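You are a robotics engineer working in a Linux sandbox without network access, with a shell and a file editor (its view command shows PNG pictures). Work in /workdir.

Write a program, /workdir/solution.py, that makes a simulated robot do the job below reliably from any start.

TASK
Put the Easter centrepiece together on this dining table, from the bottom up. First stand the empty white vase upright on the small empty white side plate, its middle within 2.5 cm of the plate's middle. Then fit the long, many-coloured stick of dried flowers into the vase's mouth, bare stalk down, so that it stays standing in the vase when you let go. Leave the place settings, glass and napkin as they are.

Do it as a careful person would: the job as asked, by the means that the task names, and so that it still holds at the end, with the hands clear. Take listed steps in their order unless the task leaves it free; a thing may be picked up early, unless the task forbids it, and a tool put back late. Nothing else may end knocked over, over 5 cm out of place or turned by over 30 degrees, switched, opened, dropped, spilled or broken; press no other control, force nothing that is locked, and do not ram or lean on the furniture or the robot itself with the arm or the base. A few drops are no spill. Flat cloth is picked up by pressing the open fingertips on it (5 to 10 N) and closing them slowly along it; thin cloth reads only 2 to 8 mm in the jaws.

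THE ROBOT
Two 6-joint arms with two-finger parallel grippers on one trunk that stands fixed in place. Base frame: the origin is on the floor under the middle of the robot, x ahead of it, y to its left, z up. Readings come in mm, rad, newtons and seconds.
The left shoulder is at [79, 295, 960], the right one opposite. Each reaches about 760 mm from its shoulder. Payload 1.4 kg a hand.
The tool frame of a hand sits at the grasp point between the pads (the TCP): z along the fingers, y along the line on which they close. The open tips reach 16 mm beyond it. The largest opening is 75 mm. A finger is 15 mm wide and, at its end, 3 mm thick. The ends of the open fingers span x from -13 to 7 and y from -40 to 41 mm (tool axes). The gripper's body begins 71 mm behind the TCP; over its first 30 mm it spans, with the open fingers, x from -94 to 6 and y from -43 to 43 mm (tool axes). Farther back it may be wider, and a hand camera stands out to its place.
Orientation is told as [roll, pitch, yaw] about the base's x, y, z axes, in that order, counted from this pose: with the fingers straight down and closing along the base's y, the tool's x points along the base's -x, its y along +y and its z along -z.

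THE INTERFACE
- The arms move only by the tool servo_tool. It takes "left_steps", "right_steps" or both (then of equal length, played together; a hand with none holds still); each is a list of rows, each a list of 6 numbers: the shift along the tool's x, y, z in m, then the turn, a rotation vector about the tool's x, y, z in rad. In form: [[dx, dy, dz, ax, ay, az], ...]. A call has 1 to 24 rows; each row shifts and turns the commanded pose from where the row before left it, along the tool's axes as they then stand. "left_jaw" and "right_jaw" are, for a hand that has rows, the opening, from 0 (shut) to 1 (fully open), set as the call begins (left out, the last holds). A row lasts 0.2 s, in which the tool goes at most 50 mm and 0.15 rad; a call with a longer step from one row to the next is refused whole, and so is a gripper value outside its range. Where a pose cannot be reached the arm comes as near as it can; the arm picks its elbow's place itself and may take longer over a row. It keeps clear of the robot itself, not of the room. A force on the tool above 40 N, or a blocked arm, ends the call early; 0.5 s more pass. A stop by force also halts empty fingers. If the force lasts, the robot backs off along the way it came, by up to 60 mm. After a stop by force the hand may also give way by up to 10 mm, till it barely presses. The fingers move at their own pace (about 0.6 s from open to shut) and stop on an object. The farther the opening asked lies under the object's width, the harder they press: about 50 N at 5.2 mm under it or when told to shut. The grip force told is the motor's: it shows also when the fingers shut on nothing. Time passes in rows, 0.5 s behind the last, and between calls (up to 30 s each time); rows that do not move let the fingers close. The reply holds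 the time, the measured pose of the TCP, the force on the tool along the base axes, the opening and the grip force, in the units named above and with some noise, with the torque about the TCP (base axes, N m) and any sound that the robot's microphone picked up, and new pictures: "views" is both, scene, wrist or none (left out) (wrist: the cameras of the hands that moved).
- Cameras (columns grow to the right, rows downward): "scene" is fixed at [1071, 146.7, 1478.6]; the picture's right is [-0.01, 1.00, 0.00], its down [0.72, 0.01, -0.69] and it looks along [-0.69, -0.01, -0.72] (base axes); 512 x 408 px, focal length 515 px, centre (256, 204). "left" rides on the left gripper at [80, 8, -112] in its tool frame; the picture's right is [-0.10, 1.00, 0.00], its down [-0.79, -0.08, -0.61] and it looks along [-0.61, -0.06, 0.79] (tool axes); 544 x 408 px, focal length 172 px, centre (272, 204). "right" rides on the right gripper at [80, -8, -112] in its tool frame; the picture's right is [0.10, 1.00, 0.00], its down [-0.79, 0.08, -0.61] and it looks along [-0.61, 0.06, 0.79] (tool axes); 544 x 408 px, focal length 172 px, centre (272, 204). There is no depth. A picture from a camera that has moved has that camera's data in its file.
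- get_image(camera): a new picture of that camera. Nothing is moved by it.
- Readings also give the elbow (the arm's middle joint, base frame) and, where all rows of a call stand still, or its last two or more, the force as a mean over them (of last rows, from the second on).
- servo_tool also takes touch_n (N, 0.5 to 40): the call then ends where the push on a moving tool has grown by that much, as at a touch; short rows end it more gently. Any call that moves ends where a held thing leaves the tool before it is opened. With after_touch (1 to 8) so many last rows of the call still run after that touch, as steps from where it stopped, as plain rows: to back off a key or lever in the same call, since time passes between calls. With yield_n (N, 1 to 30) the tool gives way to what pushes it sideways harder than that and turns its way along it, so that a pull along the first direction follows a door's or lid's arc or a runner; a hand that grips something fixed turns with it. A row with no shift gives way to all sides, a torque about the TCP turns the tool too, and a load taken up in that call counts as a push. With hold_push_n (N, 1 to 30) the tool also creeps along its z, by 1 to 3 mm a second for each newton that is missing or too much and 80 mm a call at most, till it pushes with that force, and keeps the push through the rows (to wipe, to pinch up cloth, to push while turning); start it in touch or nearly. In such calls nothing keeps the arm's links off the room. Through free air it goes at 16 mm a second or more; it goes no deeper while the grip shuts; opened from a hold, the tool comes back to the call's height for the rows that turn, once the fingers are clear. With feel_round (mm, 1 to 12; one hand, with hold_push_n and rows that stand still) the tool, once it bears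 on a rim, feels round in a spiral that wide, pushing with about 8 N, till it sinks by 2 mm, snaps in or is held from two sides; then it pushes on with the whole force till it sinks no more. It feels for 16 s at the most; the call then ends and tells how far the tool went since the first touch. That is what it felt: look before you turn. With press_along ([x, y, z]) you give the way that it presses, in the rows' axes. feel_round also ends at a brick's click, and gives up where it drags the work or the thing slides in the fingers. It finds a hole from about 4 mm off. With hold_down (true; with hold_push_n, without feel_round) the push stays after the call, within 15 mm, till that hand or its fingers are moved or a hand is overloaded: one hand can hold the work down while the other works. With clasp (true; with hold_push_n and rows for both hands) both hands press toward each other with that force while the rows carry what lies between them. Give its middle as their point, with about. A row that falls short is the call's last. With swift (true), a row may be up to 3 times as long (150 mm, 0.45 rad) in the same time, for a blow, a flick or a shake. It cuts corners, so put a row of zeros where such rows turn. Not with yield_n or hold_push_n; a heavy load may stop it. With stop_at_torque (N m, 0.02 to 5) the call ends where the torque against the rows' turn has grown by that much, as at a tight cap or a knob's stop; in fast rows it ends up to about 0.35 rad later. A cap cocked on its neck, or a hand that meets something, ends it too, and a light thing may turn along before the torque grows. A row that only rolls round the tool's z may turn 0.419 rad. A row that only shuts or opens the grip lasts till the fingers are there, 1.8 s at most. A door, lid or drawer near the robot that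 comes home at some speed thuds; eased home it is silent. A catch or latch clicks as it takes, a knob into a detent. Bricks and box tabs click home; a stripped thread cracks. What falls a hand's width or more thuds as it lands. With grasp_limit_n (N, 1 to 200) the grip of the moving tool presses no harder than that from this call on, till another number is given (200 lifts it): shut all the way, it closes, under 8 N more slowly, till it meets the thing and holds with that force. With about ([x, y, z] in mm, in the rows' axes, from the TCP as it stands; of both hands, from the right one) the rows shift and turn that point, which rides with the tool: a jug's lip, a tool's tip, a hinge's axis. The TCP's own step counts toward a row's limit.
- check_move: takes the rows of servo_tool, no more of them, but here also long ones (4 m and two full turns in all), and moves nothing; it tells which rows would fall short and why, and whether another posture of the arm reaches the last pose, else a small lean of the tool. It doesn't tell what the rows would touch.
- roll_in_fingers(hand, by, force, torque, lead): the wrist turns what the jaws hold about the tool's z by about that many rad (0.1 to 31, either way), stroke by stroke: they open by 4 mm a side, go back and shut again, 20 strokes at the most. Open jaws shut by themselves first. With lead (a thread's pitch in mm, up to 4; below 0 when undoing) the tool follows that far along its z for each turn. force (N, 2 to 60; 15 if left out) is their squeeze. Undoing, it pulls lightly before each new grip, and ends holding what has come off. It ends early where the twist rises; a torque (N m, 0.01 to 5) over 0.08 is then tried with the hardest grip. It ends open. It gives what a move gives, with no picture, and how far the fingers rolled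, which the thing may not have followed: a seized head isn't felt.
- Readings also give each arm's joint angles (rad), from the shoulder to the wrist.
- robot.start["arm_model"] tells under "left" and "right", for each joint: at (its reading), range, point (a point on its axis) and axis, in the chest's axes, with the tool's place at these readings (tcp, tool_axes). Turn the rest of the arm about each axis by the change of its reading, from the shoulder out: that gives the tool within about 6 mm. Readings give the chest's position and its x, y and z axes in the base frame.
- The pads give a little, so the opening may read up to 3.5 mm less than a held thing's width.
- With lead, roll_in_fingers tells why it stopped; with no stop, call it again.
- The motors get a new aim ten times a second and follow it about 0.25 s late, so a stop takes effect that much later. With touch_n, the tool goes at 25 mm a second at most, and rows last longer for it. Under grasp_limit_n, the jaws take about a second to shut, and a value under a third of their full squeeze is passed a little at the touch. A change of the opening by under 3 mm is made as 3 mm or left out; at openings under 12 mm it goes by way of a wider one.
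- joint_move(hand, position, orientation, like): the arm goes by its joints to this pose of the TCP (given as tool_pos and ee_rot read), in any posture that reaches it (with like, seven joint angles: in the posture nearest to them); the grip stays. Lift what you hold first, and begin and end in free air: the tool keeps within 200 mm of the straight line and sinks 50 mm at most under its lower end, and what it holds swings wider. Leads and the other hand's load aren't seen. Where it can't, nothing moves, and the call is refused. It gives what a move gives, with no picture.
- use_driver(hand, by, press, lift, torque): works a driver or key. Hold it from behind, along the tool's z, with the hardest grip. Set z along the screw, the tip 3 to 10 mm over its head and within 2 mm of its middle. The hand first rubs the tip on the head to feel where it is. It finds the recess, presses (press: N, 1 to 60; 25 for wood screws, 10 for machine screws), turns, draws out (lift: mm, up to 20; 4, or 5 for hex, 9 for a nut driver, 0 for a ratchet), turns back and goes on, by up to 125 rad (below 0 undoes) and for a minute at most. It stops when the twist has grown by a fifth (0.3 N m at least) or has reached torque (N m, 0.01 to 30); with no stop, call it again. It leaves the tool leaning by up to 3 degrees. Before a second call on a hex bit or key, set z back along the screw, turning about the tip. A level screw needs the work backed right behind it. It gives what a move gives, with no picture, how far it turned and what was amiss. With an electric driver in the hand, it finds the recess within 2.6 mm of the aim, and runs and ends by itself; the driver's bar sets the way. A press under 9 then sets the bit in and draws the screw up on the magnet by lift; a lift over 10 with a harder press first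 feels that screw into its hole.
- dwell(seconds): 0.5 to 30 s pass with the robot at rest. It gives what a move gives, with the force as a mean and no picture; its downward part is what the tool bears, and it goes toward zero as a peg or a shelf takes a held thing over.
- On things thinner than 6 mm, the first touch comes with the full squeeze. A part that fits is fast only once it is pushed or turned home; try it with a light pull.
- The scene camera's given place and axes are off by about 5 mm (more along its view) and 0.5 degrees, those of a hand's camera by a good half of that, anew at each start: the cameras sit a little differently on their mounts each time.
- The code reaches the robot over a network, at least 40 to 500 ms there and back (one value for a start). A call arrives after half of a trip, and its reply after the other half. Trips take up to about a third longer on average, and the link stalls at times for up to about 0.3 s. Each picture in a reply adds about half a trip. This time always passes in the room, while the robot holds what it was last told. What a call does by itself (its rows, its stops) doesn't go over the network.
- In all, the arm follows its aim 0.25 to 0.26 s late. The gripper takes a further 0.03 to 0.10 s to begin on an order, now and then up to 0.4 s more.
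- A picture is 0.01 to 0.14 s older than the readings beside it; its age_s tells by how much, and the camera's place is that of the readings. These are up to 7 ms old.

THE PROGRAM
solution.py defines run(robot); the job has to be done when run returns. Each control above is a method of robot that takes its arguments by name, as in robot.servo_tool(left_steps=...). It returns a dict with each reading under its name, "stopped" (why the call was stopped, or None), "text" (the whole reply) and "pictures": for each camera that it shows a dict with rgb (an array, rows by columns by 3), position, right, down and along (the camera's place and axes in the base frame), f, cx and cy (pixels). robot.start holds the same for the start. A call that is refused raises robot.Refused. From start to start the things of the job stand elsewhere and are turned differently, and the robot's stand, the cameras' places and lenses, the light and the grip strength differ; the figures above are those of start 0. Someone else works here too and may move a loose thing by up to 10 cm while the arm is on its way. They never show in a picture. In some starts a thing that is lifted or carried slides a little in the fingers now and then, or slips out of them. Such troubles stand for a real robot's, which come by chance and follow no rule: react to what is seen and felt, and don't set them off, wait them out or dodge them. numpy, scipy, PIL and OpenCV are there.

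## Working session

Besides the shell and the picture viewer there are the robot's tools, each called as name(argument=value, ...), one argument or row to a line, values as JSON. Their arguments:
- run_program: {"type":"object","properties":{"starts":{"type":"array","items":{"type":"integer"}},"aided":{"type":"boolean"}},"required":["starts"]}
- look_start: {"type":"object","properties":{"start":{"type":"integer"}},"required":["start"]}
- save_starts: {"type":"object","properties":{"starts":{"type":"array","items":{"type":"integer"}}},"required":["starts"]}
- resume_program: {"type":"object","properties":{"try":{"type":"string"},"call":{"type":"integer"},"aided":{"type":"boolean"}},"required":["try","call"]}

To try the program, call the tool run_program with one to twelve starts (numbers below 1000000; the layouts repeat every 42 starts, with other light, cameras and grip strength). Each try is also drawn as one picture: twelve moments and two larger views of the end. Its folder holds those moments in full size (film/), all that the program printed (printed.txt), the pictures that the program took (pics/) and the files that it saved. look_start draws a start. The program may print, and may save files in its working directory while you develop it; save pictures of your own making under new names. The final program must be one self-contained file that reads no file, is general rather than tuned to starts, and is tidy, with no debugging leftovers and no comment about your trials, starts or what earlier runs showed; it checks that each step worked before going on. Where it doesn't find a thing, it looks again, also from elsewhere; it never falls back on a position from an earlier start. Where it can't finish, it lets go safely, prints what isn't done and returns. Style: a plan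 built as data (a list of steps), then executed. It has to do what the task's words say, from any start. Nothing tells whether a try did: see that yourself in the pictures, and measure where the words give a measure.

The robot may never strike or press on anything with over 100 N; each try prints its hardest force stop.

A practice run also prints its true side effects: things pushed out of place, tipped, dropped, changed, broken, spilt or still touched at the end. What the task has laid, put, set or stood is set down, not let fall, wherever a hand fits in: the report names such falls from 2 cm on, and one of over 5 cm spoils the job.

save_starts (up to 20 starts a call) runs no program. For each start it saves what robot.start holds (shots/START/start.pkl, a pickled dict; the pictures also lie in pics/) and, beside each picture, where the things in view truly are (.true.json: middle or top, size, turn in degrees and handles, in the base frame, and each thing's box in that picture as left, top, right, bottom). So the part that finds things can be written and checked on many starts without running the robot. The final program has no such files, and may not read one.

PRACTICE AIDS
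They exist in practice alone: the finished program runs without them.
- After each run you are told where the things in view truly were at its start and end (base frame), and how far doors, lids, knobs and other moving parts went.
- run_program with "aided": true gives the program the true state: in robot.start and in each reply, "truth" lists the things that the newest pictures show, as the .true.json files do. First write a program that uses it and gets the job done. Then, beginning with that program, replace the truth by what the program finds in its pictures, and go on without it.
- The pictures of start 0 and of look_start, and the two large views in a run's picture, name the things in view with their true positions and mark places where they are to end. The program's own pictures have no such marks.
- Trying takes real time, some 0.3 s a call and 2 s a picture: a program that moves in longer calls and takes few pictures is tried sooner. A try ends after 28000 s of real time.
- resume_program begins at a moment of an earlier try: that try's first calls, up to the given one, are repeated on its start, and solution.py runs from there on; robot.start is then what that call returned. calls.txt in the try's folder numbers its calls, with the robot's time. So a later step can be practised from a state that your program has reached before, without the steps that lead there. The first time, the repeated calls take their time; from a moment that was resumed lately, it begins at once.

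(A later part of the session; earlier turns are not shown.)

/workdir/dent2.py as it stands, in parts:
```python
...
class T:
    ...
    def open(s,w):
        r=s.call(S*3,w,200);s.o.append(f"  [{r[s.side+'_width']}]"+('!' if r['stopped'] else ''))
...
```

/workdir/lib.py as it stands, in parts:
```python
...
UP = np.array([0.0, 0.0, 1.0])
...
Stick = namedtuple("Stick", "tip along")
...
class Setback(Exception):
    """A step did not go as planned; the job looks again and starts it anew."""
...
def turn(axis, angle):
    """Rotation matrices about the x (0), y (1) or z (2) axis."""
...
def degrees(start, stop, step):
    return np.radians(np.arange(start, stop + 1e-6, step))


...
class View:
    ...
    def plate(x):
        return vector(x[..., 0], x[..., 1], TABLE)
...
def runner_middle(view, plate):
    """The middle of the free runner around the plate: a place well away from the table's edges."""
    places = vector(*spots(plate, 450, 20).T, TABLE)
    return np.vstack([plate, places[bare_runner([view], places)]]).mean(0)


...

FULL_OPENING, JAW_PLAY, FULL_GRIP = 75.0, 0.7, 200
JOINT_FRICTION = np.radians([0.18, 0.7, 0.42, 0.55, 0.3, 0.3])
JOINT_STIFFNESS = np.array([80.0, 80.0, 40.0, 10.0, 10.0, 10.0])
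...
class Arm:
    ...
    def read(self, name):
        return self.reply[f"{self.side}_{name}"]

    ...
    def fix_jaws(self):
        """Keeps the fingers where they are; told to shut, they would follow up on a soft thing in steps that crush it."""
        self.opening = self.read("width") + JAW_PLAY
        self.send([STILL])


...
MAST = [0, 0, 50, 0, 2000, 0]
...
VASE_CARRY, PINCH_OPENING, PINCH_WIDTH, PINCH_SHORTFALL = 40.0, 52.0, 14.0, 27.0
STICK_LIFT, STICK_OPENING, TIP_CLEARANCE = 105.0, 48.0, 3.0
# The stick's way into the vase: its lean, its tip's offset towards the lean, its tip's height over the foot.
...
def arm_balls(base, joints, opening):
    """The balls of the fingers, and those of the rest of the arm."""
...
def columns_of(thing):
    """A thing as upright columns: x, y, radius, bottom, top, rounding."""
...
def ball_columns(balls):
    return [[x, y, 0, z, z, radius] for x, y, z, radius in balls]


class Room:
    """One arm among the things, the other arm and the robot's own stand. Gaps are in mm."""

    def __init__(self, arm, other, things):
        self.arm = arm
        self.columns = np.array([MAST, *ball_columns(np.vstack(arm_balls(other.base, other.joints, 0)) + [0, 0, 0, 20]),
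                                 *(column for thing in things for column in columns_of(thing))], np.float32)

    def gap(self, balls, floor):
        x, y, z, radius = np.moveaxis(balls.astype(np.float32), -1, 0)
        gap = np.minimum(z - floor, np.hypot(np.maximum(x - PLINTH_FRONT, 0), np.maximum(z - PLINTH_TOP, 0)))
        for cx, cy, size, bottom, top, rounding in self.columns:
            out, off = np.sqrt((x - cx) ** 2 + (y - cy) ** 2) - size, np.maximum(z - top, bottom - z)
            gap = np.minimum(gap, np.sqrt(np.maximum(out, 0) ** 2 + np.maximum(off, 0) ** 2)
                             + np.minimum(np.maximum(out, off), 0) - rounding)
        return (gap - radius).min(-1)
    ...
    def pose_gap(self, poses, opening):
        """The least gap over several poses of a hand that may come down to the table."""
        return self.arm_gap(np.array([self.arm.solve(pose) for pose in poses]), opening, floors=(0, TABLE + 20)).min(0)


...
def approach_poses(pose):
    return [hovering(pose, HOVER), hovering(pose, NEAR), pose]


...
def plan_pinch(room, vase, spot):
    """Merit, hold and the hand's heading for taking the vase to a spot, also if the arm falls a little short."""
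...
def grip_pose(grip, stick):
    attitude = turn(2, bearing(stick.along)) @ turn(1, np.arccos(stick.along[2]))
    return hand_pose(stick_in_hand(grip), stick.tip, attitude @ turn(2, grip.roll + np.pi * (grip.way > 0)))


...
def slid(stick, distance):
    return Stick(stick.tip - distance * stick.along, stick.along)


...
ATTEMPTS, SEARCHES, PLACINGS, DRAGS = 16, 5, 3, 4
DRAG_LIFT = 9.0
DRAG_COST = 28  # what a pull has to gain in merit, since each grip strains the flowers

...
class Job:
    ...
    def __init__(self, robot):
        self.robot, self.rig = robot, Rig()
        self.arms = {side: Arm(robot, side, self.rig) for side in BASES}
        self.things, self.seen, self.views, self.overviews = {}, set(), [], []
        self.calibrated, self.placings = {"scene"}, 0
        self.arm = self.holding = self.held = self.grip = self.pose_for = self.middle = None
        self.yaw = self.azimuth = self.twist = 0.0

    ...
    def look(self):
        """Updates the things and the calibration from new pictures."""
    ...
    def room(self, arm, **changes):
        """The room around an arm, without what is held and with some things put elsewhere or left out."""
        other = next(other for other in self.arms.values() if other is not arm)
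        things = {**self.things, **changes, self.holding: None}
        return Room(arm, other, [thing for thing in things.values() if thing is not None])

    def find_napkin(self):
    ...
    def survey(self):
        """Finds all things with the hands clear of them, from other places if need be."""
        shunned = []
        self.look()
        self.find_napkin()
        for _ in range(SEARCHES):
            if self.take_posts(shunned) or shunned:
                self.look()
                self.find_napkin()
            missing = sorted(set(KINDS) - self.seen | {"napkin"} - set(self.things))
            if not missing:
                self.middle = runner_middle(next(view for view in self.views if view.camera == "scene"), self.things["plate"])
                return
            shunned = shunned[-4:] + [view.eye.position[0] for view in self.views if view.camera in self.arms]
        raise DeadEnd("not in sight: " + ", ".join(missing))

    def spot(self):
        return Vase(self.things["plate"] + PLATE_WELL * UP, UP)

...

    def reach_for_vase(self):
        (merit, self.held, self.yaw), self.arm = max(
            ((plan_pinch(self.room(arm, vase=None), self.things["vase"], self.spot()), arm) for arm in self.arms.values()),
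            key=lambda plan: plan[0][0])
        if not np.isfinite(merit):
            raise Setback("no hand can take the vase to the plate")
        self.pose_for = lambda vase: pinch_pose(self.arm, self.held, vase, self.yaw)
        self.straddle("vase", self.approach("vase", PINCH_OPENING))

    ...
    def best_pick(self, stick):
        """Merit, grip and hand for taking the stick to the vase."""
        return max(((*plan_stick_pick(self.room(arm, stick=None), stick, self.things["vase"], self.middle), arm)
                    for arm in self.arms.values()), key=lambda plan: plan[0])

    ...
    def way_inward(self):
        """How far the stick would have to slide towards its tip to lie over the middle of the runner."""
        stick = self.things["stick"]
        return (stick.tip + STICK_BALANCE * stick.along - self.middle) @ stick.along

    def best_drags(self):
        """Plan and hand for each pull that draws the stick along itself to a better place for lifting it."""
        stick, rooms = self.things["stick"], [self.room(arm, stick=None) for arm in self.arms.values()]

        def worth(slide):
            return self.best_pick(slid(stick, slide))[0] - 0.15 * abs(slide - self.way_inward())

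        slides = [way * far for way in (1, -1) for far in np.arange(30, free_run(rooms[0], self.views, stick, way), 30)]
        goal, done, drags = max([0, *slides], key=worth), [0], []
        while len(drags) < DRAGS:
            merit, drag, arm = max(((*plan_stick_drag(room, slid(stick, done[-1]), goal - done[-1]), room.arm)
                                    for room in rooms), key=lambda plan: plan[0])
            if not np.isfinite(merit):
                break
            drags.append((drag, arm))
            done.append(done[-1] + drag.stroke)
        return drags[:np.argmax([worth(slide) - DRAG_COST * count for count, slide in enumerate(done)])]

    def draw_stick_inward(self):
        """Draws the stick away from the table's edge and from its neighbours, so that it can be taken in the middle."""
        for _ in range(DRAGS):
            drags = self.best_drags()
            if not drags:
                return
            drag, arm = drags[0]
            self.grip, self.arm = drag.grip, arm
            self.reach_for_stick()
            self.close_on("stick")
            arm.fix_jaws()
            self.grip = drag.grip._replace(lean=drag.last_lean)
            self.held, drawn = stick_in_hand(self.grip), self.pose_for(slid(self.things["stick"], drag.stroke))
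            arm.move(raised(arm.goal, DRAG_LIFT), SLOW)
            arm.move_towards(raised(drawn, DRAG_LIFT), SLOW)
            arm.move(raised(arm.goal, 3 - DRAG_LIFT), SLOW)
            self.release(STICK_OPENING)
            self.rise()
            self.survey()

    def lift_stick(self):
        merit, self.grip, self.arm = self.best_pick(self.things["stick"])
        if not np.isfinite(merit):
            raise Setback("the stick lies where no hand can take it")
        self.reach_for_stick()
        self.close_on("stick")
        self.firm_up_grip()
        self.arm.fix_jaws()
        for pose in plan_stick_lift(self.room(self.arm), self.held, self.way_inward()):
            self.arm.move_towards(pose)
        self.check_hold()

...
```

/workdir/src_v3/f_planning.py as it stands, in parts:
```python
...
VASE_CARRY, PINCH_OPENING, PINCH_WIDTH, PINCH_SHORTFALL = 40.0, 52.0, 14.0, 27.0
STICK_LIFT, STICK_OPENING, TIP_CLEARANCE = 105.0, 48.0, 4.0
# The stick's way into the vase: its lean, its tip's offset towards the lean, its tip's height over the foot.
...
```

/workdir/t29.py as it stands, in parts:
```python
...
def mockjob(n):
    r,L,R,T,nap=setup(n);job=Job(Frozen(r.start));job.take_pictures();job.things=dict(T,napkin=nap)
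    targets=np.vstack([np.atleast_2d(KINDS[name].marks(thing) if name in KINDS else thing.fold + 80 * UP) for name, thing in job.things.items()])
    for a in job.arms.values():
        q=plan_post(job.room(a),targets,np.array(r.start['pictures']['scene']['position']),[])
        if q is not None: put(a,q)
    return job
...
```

```bash
cd /workdir && python3 - <<'EOF'
p='src/f_planning.py';s=open(p).read()
s=s.replace("TIP_CLEARANCE = 105.0, 48.0, 3.0","TIP_CLEARANCE = 105.0, 48.0, 4.0")
s=s.replace('''    """One arm among the things, the other arm and the robot's own stand. Gaps are in mm."""

    def __init__(self, arm, other, things):
        self.arm = arm
        self.columns = np.array([MAST, *ball_columns(np.vstack(arm_balls(other.base, other.joints, 0)) + [0, 0, 0, 20]),
                                 *(column for thing in things for column in columns_of(thing))], np.float32)
''','''    """One arm among the things, the other arm and the robot's own stand. The leeway adds to the gaps at the things."""

    def __init__(self, arm, other, things, leeway):
        self.arm = arm
        own = [MAST, *ball_columns(np.vstack(arm_balls(other.base, other.joints, 0)) + [0, 0, 0, 20])]
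        loose = [[*column[:-1], column[-1] - leeway] for thing in things for column in columns_of(thing)]
        self.columns = np.array(own + loose, np.float32)
''')
open(p,'w').write(s)
p='src/e_motion.py';s=open(p).read()
s=s.replace("FULL_OPENING, JAW_PLAY, FULL_GRIP = 75.0, 0.7, 200\n","FULL_OPENING, FULL_GRIP = 75.0, 200\nJAW_PLAY = [1.0, 5.5], [0.8, -1.3]  # at these forces the jaws' aim lies this far above the opening that is read\n")
s=s.replace('self.opening = self.read("width") + JAW_PLAY','self.opening = self.read("width") + np.interp(self.read("finger_force"), *JAW_PLAY)')
open(p,'w').write(s)
p='src/g_job.py';s=open(p).read()
s=s.replace("self.yaw = self.azimuth = self.twist = 0.0","self.yaw = self.azimuth = self.twist = self.leeway = 0.0")
s=s.replace('''        return Room(arm, other, [thing for thing in things.values() if thing is not None])
''','''        return Room(arm, other, [thing for thing in things.values() if thing is not None], self.leeway)

    def with_least_leeway(self, planner, name):
        """A plan that keeps the usual gaps or, where there is none, one that comes closer to the things."""
        for self.leeway in LEEWAYS:
            merit, *plan = planner()
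            if np.isfinite(merit):
                return plan
        raise Setback(f"the {name} is where no hand can take it")
''')
s=s.replace('''        shunned = []
        self.look()
''','''        shunned = []
        self.look()
''')
s=s.replace('''    def reach_for_vase(self):
        (merit, self.held, self.yaw), self.arm = max(
            ((plan_pinch(self.room(arm, vase=None), self.things["vase"], self.spot()), arm) for arm in self.arms.values()),
            key=lambda plan: plan[0][0])
        if not np.isfinite(merit):
            raise Setback("no hand can take the vase to the plate")
''','''    def best_pinch(self):
        """Merit, hold, heading and hand for taking the vase to the plate."""
        return max(((*plan_pinch(self.room(arm, vase=None), self.things["vase"], self.spot()), arm)
                    for arm in self.arms.values()), key=lambda plan: plan[0])

    def reach_for_vase(self):
        self.held, self.yaw, self.arm = self.with_least_leeway(self.best_pinch, "vase")
''')
s=s.replace('''"""Plan and hand for each pull that draws the stick along itself to a better place for lifting it."""''','''"""Merit, and plan and hand for each pull that draws the stick along itself to a better place for lifting it."""''')
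s=s.replace('''        return drags[:np.argmax([worth(slide) - DRAG_COST * count for count, slide in enumerate(done)])]''','''        merits = [worth(slide) - DRAG_COST * count for count, slide in enumerate(done)]
        return max(merits), drags[:np.argmax(merits)]''')
s=s.replace('''            drags = self.best_drags()
''','''            drags, = self.with_least_leeway(self.best_drags, "stick")
''')
s=s.replace('''        merit, self.grip, self.arm = self.best_pick(self.things["stick"])
        if not np.isfinite(merit):
            raise Setback("the stick lies where no hand can take it")
''','''        self.grip, self.arm = self.with_least_leeway(lambda: self.best_pick(self.things["stick"]), "stick")
''')
s=s.replace("DRAG_LIFT = 9.0\n","LEEWAYS = (0, 6, 12, 20)\nDRAG_LIFT = 9.0\n")
open(p,'w').write(s)
EOF
sh build.sh
cat > t52.py <<'EOF'
from t29 import *
import lib
def gs(g): return f's{g.place} w{g.way} ln{np.degrees(g.lean):.0f} ro{np.degrees(g.roll):.0f}'
for n in map(int,sys.argv[1:]):
  job=mockjob(n);job.things['vase']=job.spot();job.middle=runner_middle([v for v in job.views if v.camera=='scene'][0],job.things['plate'])
  st=job.things['stick'];side=np.cross(UP,st.along)
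  lib.bare_runner=lambda views,p:((p-st.tip)@st.along<400)&(np.abs((p-job.middle)@side)<130)
  for d,a in [(0,-5),(30,0),(45,-4),(72,-5),(72,5),(100,0),(100,-6),(130,6),(130,-6),(160,0)]:
    al=turn(2,np.radians(a))@st.along;c=slid(st,d).tip+(179+d/2)*st.along;job.things['stick']=Stick(c-(179+d/2)*al,al);o=[];t0=time.time()
    try:
        for _ in range(4):
            dr,=job.with_least_leeway(job.best_drags,'s')
            if not dr: break
            (g,D,ll),arm=dr[0];lw=job.leeway;job.leeway=0
            gaps=[int(job.room(arm,stick=None).pose_gap(approach_poses(grip_pose(g._replace(lean=g.lean+t*(ll-g.lean)),slid(job.things["stick"],t*D))),STICK_OPENING)) for t in np.linspace(0,1,8)]
            o.append(f'| L{lw} drag {D:.0f} {arm.side[0]} gap {min(gaps)} {gs(g)}>{np.degrees(ll):.0f}');job.things['stick']=slid(job.things['stick'],D)
        g,arm=job.with_least_leeway(lambda:job.best_pick(job.things['stick']),'s');o.append(f'| L{job.leeway} pick {arm.side[0]} {gs(g)} in {job.way_inward():.0f}')
    except Setback: o.append('DEAD')
    print(n,d,a,f'{time.time()-t0:.0f}s',*o,flush=True)
EOF
(python3 t52.py 0 3 > /tmp/a.txt & python3 t52.py 6 9 > /tmp/b.txt; wait); cat /tmp/a.txt /tmp/b.txt
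```

```text
0 0 -5 2s | L0 drag 210 l gap 11 s124 w1 ln-20 ro20>1 | L0 pick l s205 w1 ln10 ro0 in -5
0 30 0 2s | L0 drag 180 l gap 22 s124 w1 ln-10 ro0>17 | L0 pick l s205 w-1 ln10 ro0 in -7
0 45 -4 2s | L0 drag 150 l gap 35 s124 w1 ln-10 ro0>20 | L0 pick l s205 w1 ln10 ro0 in 10
0 72 -5 2s | L0 drag 120 l gap 34 s124 w1 ln0 ro0>24 | L0 pick l s205 w1 ln10 ro0 in 13
0 72 5 2s | L0 drag 150 l gap 38 s140 w1 ln-10 ro0>12 | L0 pick l s205 w-1 ln0 ro0 in -23
0 100 0 2s | L0 drag 120 l gap 51 s124 w1 ln0 ro0>24 | L0 pick l s205 w-1 ln10 ro0 in -17
0 100 -6 2s | L0 drag 90 l gap 49 s124 w1 ln0 ro10>9 | L0 pick l s205 w1 ln10 ro0 in 16
0 130 6 2s | L0 drag 90 l gap 54 s124 w1 ln10 ro0>19 | L0 pick l s205 w-1 ln0 ro0 in -21
0 130 -6 2s | L0 drag 60 l gap 47 s140 w1 ln10 ro0>19 | L0 pick l s205 w1 ln10 ro0 in 16
0 160 0 2s | L0 drag 60 l gap 53 s160 w1 ln10 ro0>16 | L0 pick l s205 w-1 ln10 ro0 in -17
6 0 -5 3s | L0 drag 195 l gap 6 s124 w1 ln0 ro-10>39 | L0 pick l s205 w1 ln20 ro0 in 50
6 30 0 2s | L0 drag 210 l gap 13 s124 w1 ln-10 ro20>32 | L0 pick l s205 w1 ln30 ro0 in 2
6 45 -4 3s | L0 drag 180 l gap 11 s140 w1 ln20 ro-10>38 | L0 pick l s205 w1 ln30 ro0 in 20
6 72 -5 2s | L0 drag 165 l gap 14 s160 w1 ln20 ro-10>36 | L0 pick l s205 w1 ln30 ro0 in 8
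6 72 5 2s | L0 drag 180 l gap 12 s160 w1 ln0 ro0>36 | L0 pick l s205 w1 ln30 ro0 in -14
6 100 0 2s | L0 drag 150 l gap 19 s140 w1 ln10 ro0>40 | L0 pick l s205 w1 ln30 ro0 in -8
6 100 -6 2s | L0 drag 135 l gap 22 s140 w1 ln10 ro0>37 | L0 pick l s205 w1 ln30 ro0 in 11
6 130 6 2s | L0 drag 120 l gap 35 s140 w1 ln10 ro10>34 | L0 pick l s205 w1 ln30 ro0 in -13
6 130 -6 2s | L0 drag 120 l gap 30 s140 w1 ln10 ro20>34 | L0 pick l s205 w1 ln30 ro0 in -4
6 160 0 2s | L0 drag 90 l gap 34 s160 w1 ln10 ro20>28 | L0 pick l s205 w1 ln30 ro0 in -8Traceback (most recent call last):
  File "/workdir/t52.py", line 5, in <module>
    job=mockjob(n);job.things['vase']=job.spot();job.middle=runner_middle([v for v in job.views if v.camera=='scene'][0],job.things['plate'])
                                                            ~~~~~~~~~~~~~^^^^^^^^^^^^^^^^^^^^^^^^^^^^^^^^^^^^^^^^^^^^^^^^^^^^^^^^^^^^^^^^^^^^
  File "/workdir/lib.py", line 534, in runner_middle
    return np.vstack([plate, places[bare_runner([view], places)]]).mean(0)
                                    ~~~~~~~~~~~^^^^^^^^^^^^^^^^
  File "/workdir/t52.py", line 7, in <lambda>
    lib.bare_runner=lambda views,p:((p-st.tip)@st.along<400)&(np.abs((p-job.middle)@side)<130)
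                                                                      ~^~~~~~~~~~~
TypeError: unsupported operand type(s) for -: 'float' and 'NoneType'
Traceback (most recent call last):
  File "/workdir/t52.py", line 5, in <module>
    job=mockjob(n);job.things['vase']=job.spot();job.middle=runner_middle([v for v in job.views if v.camera=='scene'][0],job.things['plate'])
                                                            ~~~~~~~~~~~~~^^^^^^^^^^^^^^^^^^^^^^^^^^^^^^^^^^^^^^^^^^^^^^^^^^^^^^^^^^^^^^^^^^^^
  File "/workdir/lib.py", line 534, in runner_middle
    return np.vstack([plate, places[bare_runner([view], places)]]).mean(0)
                                    ~~~~~~~~~~~^^^^^^^^^^^^^^^^
  File "/workdir/t52.py", line 7, in <lambda>
    lib.bare_runner=lambda views,p:((p-st.tip)@st.along<400)&(np.abs((p-job.middle)@side)<130)
                                                                      ~^~~~~~~~~~~
TypeError: unsupported operand type(s) for -: 'float' and 'NoneType'
```

```bash
cd /workdir && cat src/f_planning.py
```

```text
# ------------------------------------------------------------------ planning

ROOMY, TIGHT = 45.0, 12.0
FINGERTIP = 16.0
PLINTH_FRONT, PLINTH_TOP = 155.0, 880.0
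MAST = [0, 0, 50, 0, 2000, 0]
# Balls that cover the hand, in the tool frame: x, y, z, radius. A finger's y counts from its pad.
FINGER_BALLS = np.array([[0, 2, 8, 8], [-8, 4, -12, 14], [-2, 8, -33, 12], [-29, 7, -31, 16],
                         [-3, 14, -57, 15], [-33, 13, -55, 18], [-65, 13, -55, 26]])
BODY_BALLS = np.array([[-12, -25, -75, 21], [-12, 25, -75, 21], [-75, -25, -75, 22], [-75, 25, -75, 22],
                       [-44, 0, -110, 30], [-44, 0, -150, 30], [-44, 0, -185, 32], [-95, 0, -170, 40],
                       [25, 0, -125, 8], [55, 0, -125, 8], [87, 0, -123, 18]])
# Balls on the upper arm, the forearm and the wrist: link, share of its length, radius.
LINK_BALLS = ((0, 0.4, 50), (0, 0.7, 50), (1, 0, 55), (1, 0.25, 55), (1, 0.5, 50), (1, 0.75, 45), (2, 0, 42), (2, 1, 38))
# Balls along a thing's axis: distance from its foot or tip, radius.
AXIS_BALLS = {Vase: np.array([[50, 52], [85, 53], [110, 53]]),
              Stick: np.array([[s, 5 if s < 110 else STICK_RADIUS] for s in np.linspace(5, 345, 15)])}

HOVER, NEAR, WITHDRAW = 95.0, 40.0, 90.0
VASE_CARRY, PINCH_OPENING, PINCH_WIDTH, PINCH_SHORTFALL = 40.0, 52.0, 14.0, 27.0
STICK_LIFT, STICK_OPENING, TIP_CLEARANCE = 105.0, 48.0, 4.0
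# The stick's way into the vase: its lean, its tip's offset towards the lean, its tip's height over the foot.
INSERTION = ((np.radians(12), -5, 160), (np.radians(18), -18, 70), (np.radians(27), -33, VASE_FLOOR + 2))


def with_radius(centres, radius):
    return np.concatenate([centres, np.broadcast_to(radius, centres.shape[:-1])[..., None]], -1)


def thing_balls(thing):
    (origin, axis), (places, radii) = thing, AXIS_BALLS[type(thing)].T
    return with_radius(origin[..., None, :] + places[:, None] * axis[..., None, :], radii)


def arm_balls(base, joints, opening):
    """The balls of the fingers, and those of the rest of the arm."""
    places, pose = skeleton(base, joints)
    fingers = np.vstack([(FINGER_BALLS + [0, opening / 2, 0, 0]) * [1, sign, 1, 1] for sign in (-1, 1)])
    links = np.stack([with_radius(places[k] + share * (places[k + 1] - places[k]), radius)
                      for k, share, radius in LINK_BALLS], -2)
    fingers, body = (with_radius(in_base(pose, balls[:, :3]), balls[:, 3]) for balls in (fingers, BODY_BALLS))
    return fingers, np.concatenate([body, links], -2)


def columns_of(thing):
    """A thing as upright columns: x, y, radius, bottom, top, rounding."""
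    if isinstance(thing, Vase):
        return [[*(thing.foot + VASE_HEIGHT * thing.axis)[:2], VASE_RADIUS, 0, thing.foot[2] + VASE_HEIGHT, 0]]
    if isinstance(thing, Stick):
        return ball_columns(thing_balls(thing))
    if isinstance(thing, Napkin):
        inward = heading(thing.heading)
        wings = [NAPKIN_WING[0] * inward + sign * NAPKIN_WING[1] * np.cross(UP, inward) for sign in (-1, 1)]
        return ([[*(thing.fold + t * wing)[:2], 4, 0, TABLE + (1 - t) * NAPKIN_HEIGHT, 0]
                 for wing in wings for t in np.linspace(0, 0.9, 6)]
                + [[*(thing.fold + GLASS_OFFSET * inward)[:2], GLASS_RADIUS, 0, TABLE + GLASS_HEIGHT, 0]])
    return [[*thing[:2], PLATE_RADIUS, 0, TABLE + PLATE_HEIGHT, 0]]


def ball_columns(balls):
    return [[x, y, 0, z, z, radius] for x, y, z, radius in balls]


class Room:
    """One arm among the things, the other arm and the robot's own stand. The leeway adds to the gaps at the things."""

    def __init__(self, arm, other, things, leeway):
        self.arm = arm
        own = [MAST, *ball_columns(np.vstack(arm_balls(other.base, other.joints, 0)) + [0, 0, 0, 20])]
        loose = [[*column[:-1], column[-1] - leeway] for thing in things for column in columns_of(thing)]
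        self.columns = np.array(own + loose, np.float32)

    def gap(self, balls, floor):
        x, y, z, radius = np.moveaxis(balls.astype(np.float32), -1, 0)
        gap = np.minimum(z - floor, np.hypot(np.maximum(x - PLINTH_FRONT, 0), np.maximum(z - PLINTH_TOP, 0)))
        for cx, cy, size, bottom, top, rounding in self.columns:
            out, off = np.sqrt((x - cx) ** 2 + (y - cy) ** 2) - size, np.maximum(z - top, bottom - z)
            gap = np.minimum(gap, np.sqrt(np.maximum(out, 0) ** 2 + np.maximum(off, 0) ** 2)
                             + np.minimum(np.maximum(out, off), 0) - rounding)
        return (gap - radius).min(-1)

    def arm_gap(self, joints, opening, held=None, floors=(SETTINGS_TOP, SETTINGS_TOP)):
        """The least gap around the arm and what it holds; nearness to a joint's limit counts as a small gap."""
        gap = np.minimum(600 * self.arm.margin(joints), 3 * ROOMY)
        fingers, rest = arm_balls(self.arm.base, joints[gap > -ROOMY], opening)
        gaps = [gap[gap > -ROOMY], self.gap(fingers, floors[0]), self.gap(rest, floors[1])]
        if held is not None:
            balls = thing_balls(held)
            centres = in_base(forward(self.arm.base, joints[gap > -ROOMY]), balls[:, :3])
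            gaps.append(self.gap(with_radius(centres, balls[:, 3]), floors[0]))
        gap[gap > -ROOMY] = np.min(gaps, axis=0)
        return gap

    def pose_gap(self, poses, opening):
        """The least gap over several poses of a hand that may come down to the table."""
        return self.arm_gap(np.array([self.arm.solve(pose) for pose in poses]), opening, floors=(0, TABLE + 20)).min(0)


def raised(pose, height):
    return Pose(pose.position + height * UP, pose.rotation)


def hovering(pose, height):
    """Over a pose, and drawn back the more the fingers tilt."""
    return Pose(pose.position + height * (UP - 0.42 * pose.rotation[..., 2] * [1, 1, 0]), pose.rotation)


def approach_poses(pose):
    return [hovering(pose, HOVER), hovering(pose, NEAR), pose]


def withdrawn(pose):
    return Pose(pose.position - WITHDRAW * pose.rotation[..., 2], pose.rotation)


def pick(arrays, index):
    return type(arrays)(*(a[index] for a in arrays))


def hand_pose(held, point, attitude):
    """The tool's pose that has a held thing's foot or tip at this point and its axis along the attitude's z."""
    origin, axis = held
    side = unit(np.array([0.0, 1.0, 0.0]) - axis * axis[..., 1:2])
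    rotation = attitude @ np.stack([np.cross(side, axis), side, axis], -2)
    return Pose(point - apply(rotation, origin), rotation)


def clear_path(start, goal, spread, gaps):
    """The straight way between two sets of numbers, bent as little as keeps it clear."""
    t, spread = np.linspace(0, 1, 21)[:, None], np.tile(spread, 2)

    def paths(x):
        once, twice = np.split(x[:, None], 2, axis=-1)
        return start + t * (goal - start) + np.sin(np.pi * t) * once + np.sin(2 * np.pi * t) * twice

    def score(x, _):
        return -(np.maximum(ROOMY - gaps(paths(x)), 0) ** 2).mean(1) - 3 * ((x / spread) ** 2).sum(1)

    for scale, samples in ((1, 96), (2.5, 400)):
        path = paths(maximise(score, 0 * spread, scale * spread, rounds=9, samples=samples)[0][None])
        gap = gaps(path)[0]
        if gap.min() > min(2 * TIGHT, gap[0] - 3, gap[-1] - 3):
            return path[0, 1:]
    raise Setback("no clear way")


def plan_route(room, goal, opening, held=None):
    path = clear_path(room.arm.joints, goal, np.array([0.15, 0.2, 0.25, 0.25, 0.25, 0.25]),
                      lambda joints: room.arm_gap(joints, opening, held))
    return path[::-1][::int(np.clip(1.4 / np.abs(path - path[-1]).max(), 1, 20))][::-1]


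def plan_post(room, targets, scene, shunned):
    """Joint angles at which a hand's camera sees the targets and the arm hinders neither work nor the scene camera."""
    arm = room.arm
    sights = unit(scene - targets)

    def score(joints, _=None):
        pose = forward(arm.base, joints)
        eye = Eye(pose.position + pose.rotation @ arm.mount.position, arm.mount.axes @ pose.rotation.transpose(0, 2, 1))
        u, v = np.moveaxis(arm.lens.project(eye, targets[None]) / [arm.lens.width, arm.lens.height], -1, 0)
        seen = ramp(np.min([u, 1 - u, v, 0.43 - v], axis=0), -0.15, 0.04).mean(1)
        balls = np.concatenate(arm_balls(arm.base, joints, 0), -2)[..., None, :]
        offsets, radius = balls[..., :3] - targets, balls[..., 3]
        hindrance = [(length(offsets[..., :2]) - radius).min((1, 2)) - 230,
                     (np.sign(arm.base[1]) * balls[..., 1] - radius).min((1, 2)) - 220,
                     (length(offsets - sights * dot(offsets, sights)) - radius).min((1, 2)) - 50,
                     2 * (room.arm_gap(joints, FULL_OPENING) - 90), eye.position[:, 2] - 1030,
                     *(length(eye.position - place) - 150 for place in shunned)]
        return (300 * seen - 0.15 * length(eye.position[:, None] - targets).mean(1) + np.minimum(hindrance, 0).sum(0)
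                - 4 * length(joints - arm.joints))

    seeds = np.random.default_rng(0).uniform([-1.3, -1.2, 0.6, -1.3, -1.3, -1.5], [1.3, 0.8, 2.6, 1.3, 1.3, 1.5], (3000, 6))
    values = score(seeds)
    joints, best = max((maximise(score, seeds[k], np.full(6, 0.15), rounds=8, samples=120)
                        for k in np.argsort(-values)[:3]), key=lambda found: found[1])
    return joints if best > score(arm.joints[None])[0] + 15 else None


# The vase is pinched by its wall, at the side, with the fingers tilted as much as the reach needs.

def rim_pinches():
    """The vase in the tool's frame for each pinch, and how awkward that pinch is."""
    tilts = np.r_[degrees(27, 75, 3), np.radians([75, 75, 75])]
    depths = np.r_[np.interp(tilts[:-3], np.radians([30, 45, 58, 66, 75]), [27, 23, 17, 13, 8]), 5, 2, -1]
    side, k = grid([-1, 1], np.arange(len(tilts)))
    tilt, depth = tilts[k], depths[k]
    ahead = (7 / np.cos(tilt) + depth * np.tan(tilt) - 13) / 2
    to_tool = FINGERS_DOWN @ turn(1, tilt)
    foot = apply(to_tool, -vector(ahead, side * (VASE_RADIUS - PINCH_WIDTH / 2), VASE_HEIGHT - depth))
    return Vase(foot, to_tool @ UP), 80 * (tilt - np.radians(42)) ** 2 + 5 * np.maximum(8 - depth, 0)


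def best_yaws(room, held, vase):
    """For each hold of the vase: the best heading for the hand with the vase standing so, and its merit."""
    swivel = degrees(-90, 90, 7.5)
    yaws = bearing(vase.foot - room.arm.base) + swivel
    pose = hand_pose(Vase(held.foot[:, None], held.axis[:, None]), vase.foot, swing(UP, vase.axis) @ turn(2, yaws))
    gaps = room.pose_gap(approach_poses(pose), PINCH_OPENING)
    merits = np.where(gaps > TIGHT, np.minimum(gaps, ROOMY) - 8 * swivel ** 2, -np.inf)
    return yaws[merits.argmax(1)], merits.max(1)


def plan_pinch(room, vase, spot):
    """Merit, hold and the hand's heading for taking the vase to a spot, also if the arm falls a little short."""
    held, awkward = rim_pinches()
    leaving, outward = best_yaws(room, held, spot)[1], heading(bearing(vase.foot - room.arm.base))
    for shortfall in range(0, 50, 5):
        yaws, taking = best_yaws(room, held, Vase(vase.foot - shortfall * outward, vase.axis))
        merits = taking + leaving - awkward - 5 * shortfall
        if np.isfinite(merits.max()):
            break
    return merits.max(), pick(held, merits.argmax()), yaws[merits.argmax()]


def pinch_pose(arm, held, vase, yaw):
    """At the end of its reach the hand stays a little short; the closing fingers then draw the vase into line."""
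    for shortfall in np.linspace(0, PINCH_SHORTFALL, 10):
        pose = hand_pose(held, vase.foot - shortfall * heading(yaw), swing(UP, vase.axis) @ turn(2, yaw))
        if arm.margin(arm.solve(pose)) > 0.01:
            break
    return pose


def plan_carry(room, held, foot, yaw):
    """The way of the upright vase from where it hangs to this place and heading."""
    arm = room.arm
    start = np.r_[in_base(arm.pose, held.foot[None])[0], bearing(arm.pose.rotation[:, 1]) - np.pi / 2]
    start[3] = yaw + (start[3] - yaw + np.pi) % (2 * np.pi) - np.pi

    def joints(x):
        return arm.solve(hand_pose(held, x[..., :3], turn(2, x[..., 3])))

    def gaps(x):
        pose = forward(arm.base, joints(x))
        balls = thing_balls(Vase(x[..., :3], np.broadcast_to(UP, pose.position.shape)))
        return np.minimum(room.arm_gap(joints(x), 0), room.gap(balls, TABLE) + 15)

    return joints(clear_path(start, np.r_[foot, yaw], np.array([20, 20, 8, 0.25]), gaps))


# The stick is taken across its flowers, from above, with the fingertips just over the table. The bare stalk would snap.

StickGrip = namedtuple("StickGrip", "place way lean roll depth")
Drag = namedtuple("Drag", "grip stroke last_lean")


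def stick_grips(places):
    """Grips at these distances from the tip, with the hand either way round, leaning and rolled; and how awkward they are."""
    place, way, lean, roll = grid(places, [-1, 1], degrees(-20, 30, 10), degrees(-20, 20, 10))
    corner = np.maximum(7 * way * np.sin(lean), -3 * way * np.sin(lean)) + (STICK_RADIUS + 2) * np.abs(np.sin(roll))
    depth = FINGERTIP + (corner + TIP_CLEARANCE - STICK_RADIUS) / (np.cos(lean) * np.cos(roll))
    return StickGrip(place, way, lean, roll, depth), 15 * np.abs(roll) + 100 * roll ** 2 + 10 * np.abs(lean - 0.2)


def stick_in_hand(grip):
    along = vector(grip.way * np.cos(grip.lean), 0, -np.sin(grip.lean))
    return Stick(vector(0, 0, grip.depth) - grip.place[..., None] * along, along)


def grip_pose(grip, stick):
    attitude = turn(2, bearing(stick.along)) @ turn(1, np.arccos(stick.along[2]))
    return hand_pose(stick_in_hand(grip), stick.tip, attitude @ turn(2, grip.roll + np.pi * (grip.way > 0)))


def insertion_poses(held, vase, azimuth, twist):
    return [hand_pose(held, vase.foot + offset * heading(azimuth) + height * UP,
                      turn(2, azimuth) @ turn(1, lean) @ turn(2, twist)) for lean, offset, height in INSERTION]


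def insertion_gap(room, poses):
    return room.pose_gap([*poses, withdrawn(poses[-1])], FULL_OPENING)


def plan_insertion(room, held, vase, joints, middle):
    """Merit, the way that the stick will lean and the hand's twist about it.

    The pose is near the given joint angles, and the stick leans towards the table's middle, where it is safe to fall.
    """
    azimuth, twist = grid(degrees(0, 345, 15), degrees(0, 345, 15))
    poses = insertion_poses(held, vase, azimuth, twist)
    gaps = insertion_gap(room, poses)
    awkward = 6 * length(room.arm.solve(poses[0]) - joints) - 8 * np.cos(azimuth - bearing(middle - vase.foot))
    merits = np.where(gaps > TIGHT, np.minimum(gaps, ROOMY) - awkward, -np.inf)
    return merits.max(), azimuth[merits.argmax()], twist[merits.argmax()]


def plan_stick_pick(room, stick, vase, middle):
    """Merit and grip for lifting the stick, best at its point of balance, and standing it in the vase."""
    grips, awkward = stick_grips([182, 205, 228, 257, 289])
    pose = grip_pose(grips, stick)
    gaps = room.pose_gap([*approach_poses(pose), hovering(pose, STICK_LIFT)], STICK_OPENING)
    awkward = awkward + 0.4 * np.abs(grips.place - STICK_BALANCE)
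    merits = np.where(gaps > 1.5 * TIGHT, np.minimum(gaps, ROOMY) - awkward, -np.inf)
    best = -np.inf, None
    for rank, k in enumerate(np.argsort(-merits)[:min(24, np.isfinite(merits).sum())]):
        if rank >= 5 and np.isfinite(best[0]):
            break
        grip = pick(grips, k)
        lifted = room.arm.solve(hovering(grip_pose(grip, stick), STICK_LIFT))
        merit = merits[k] + plan_insertion(room, stick_in_hand(grip), vase, lifted, middle)[0]
        best = max(best, (merit, grip), key=lambda plan: plan[0])
    return best


def slid(stick, distance):
    return Stick(stick.tip - distance * stick.along, stick.along)


def plan_stick_lift(room, held, inward):
    """Poses that lift the stick and take it along itself towards the table's middle, as far as there is room."""
    pose = room.arm.goal
    along, poses = pose.rotation @ held.along, []
    for height in np.linspace(STICK_LIFT / 4, STICK_LIFT, 4):
        slides = np.linspace(0, np.clip(inward, -height, height), 12)[:, None]
        places = pose.position + height * UP - slides * along
        joints = room.arm.solve(Pose(places, np.broadcast_to(pose.rotation, (len(places), 3, 3))))
        clear = np.minimum.accumulate(room.arm_gap(joints, 2 * STICK_RADIUS, floors=(0, TABLE + 20))) > 1.5 * TIGHT
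        poses.append(Pose(places[clear][-1], pose.rotation) if clear.any() else hovering(pose, height))
    return poses


def free_run(room, views, stick, way):
    """How far the stick can slide towards its tip (1) or its head (-1)."""
    reach = np.arange(25.0, 300.0, 10.0)
    points = slid(stick, way * reach[:, None] - STICK_LENGTH * (way < 0)).tip
    free = bare_runner(views, points) & (room.gap(with_radius(points, TIGHT)[:, None], 0) > 0)
    return np.append(reach[~free], reach[-1])[0] - reach[0]


def plan_stick_drag(room, stick, distance):
    """Merit and plan of the best pull that draws the stick along itself, at most by this distance.

    To reach farther, the hand may lean over as it goes; its pads then swivel on the stick.
    """
    grips, awkward = stick_grips([124, 140, 160, 196, 226, 257, 289])
    best = -np.inf, None
    for leaning in np.radians([0, 0.1, 0.15, 0.2, 0.25]):
        gaps = np.inf
        for stroke in np.linspace(0, distance, 1 + int(abs(distance) / 15)):
            leant = grips._replace(lean=grips.lean + leaning * stroke)
            gaps = np.minimum(gaps, room.pose_gap(approach_poses(grip_pose(leant, slid(stick, stroke))), STICK_OPENING))
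            ease = 2 * np.minimum(gaps, ROOMY) + 20 * np.minimum(gaps, TIGHT) - awkward - 10 * abs(leaning * stroke)
            merits = np.where((gaps > 0) & (np.abs(leant.lean) < 0.7), abs(stroke) + ease, -np.inf)
            if abs(stroke) > 25 and merits.max() > best[0]:
                best = merits.max(), Drag(pick(grips, merits.argmax()), stroke, leant.lean[merits.argmax()])
    return best
```

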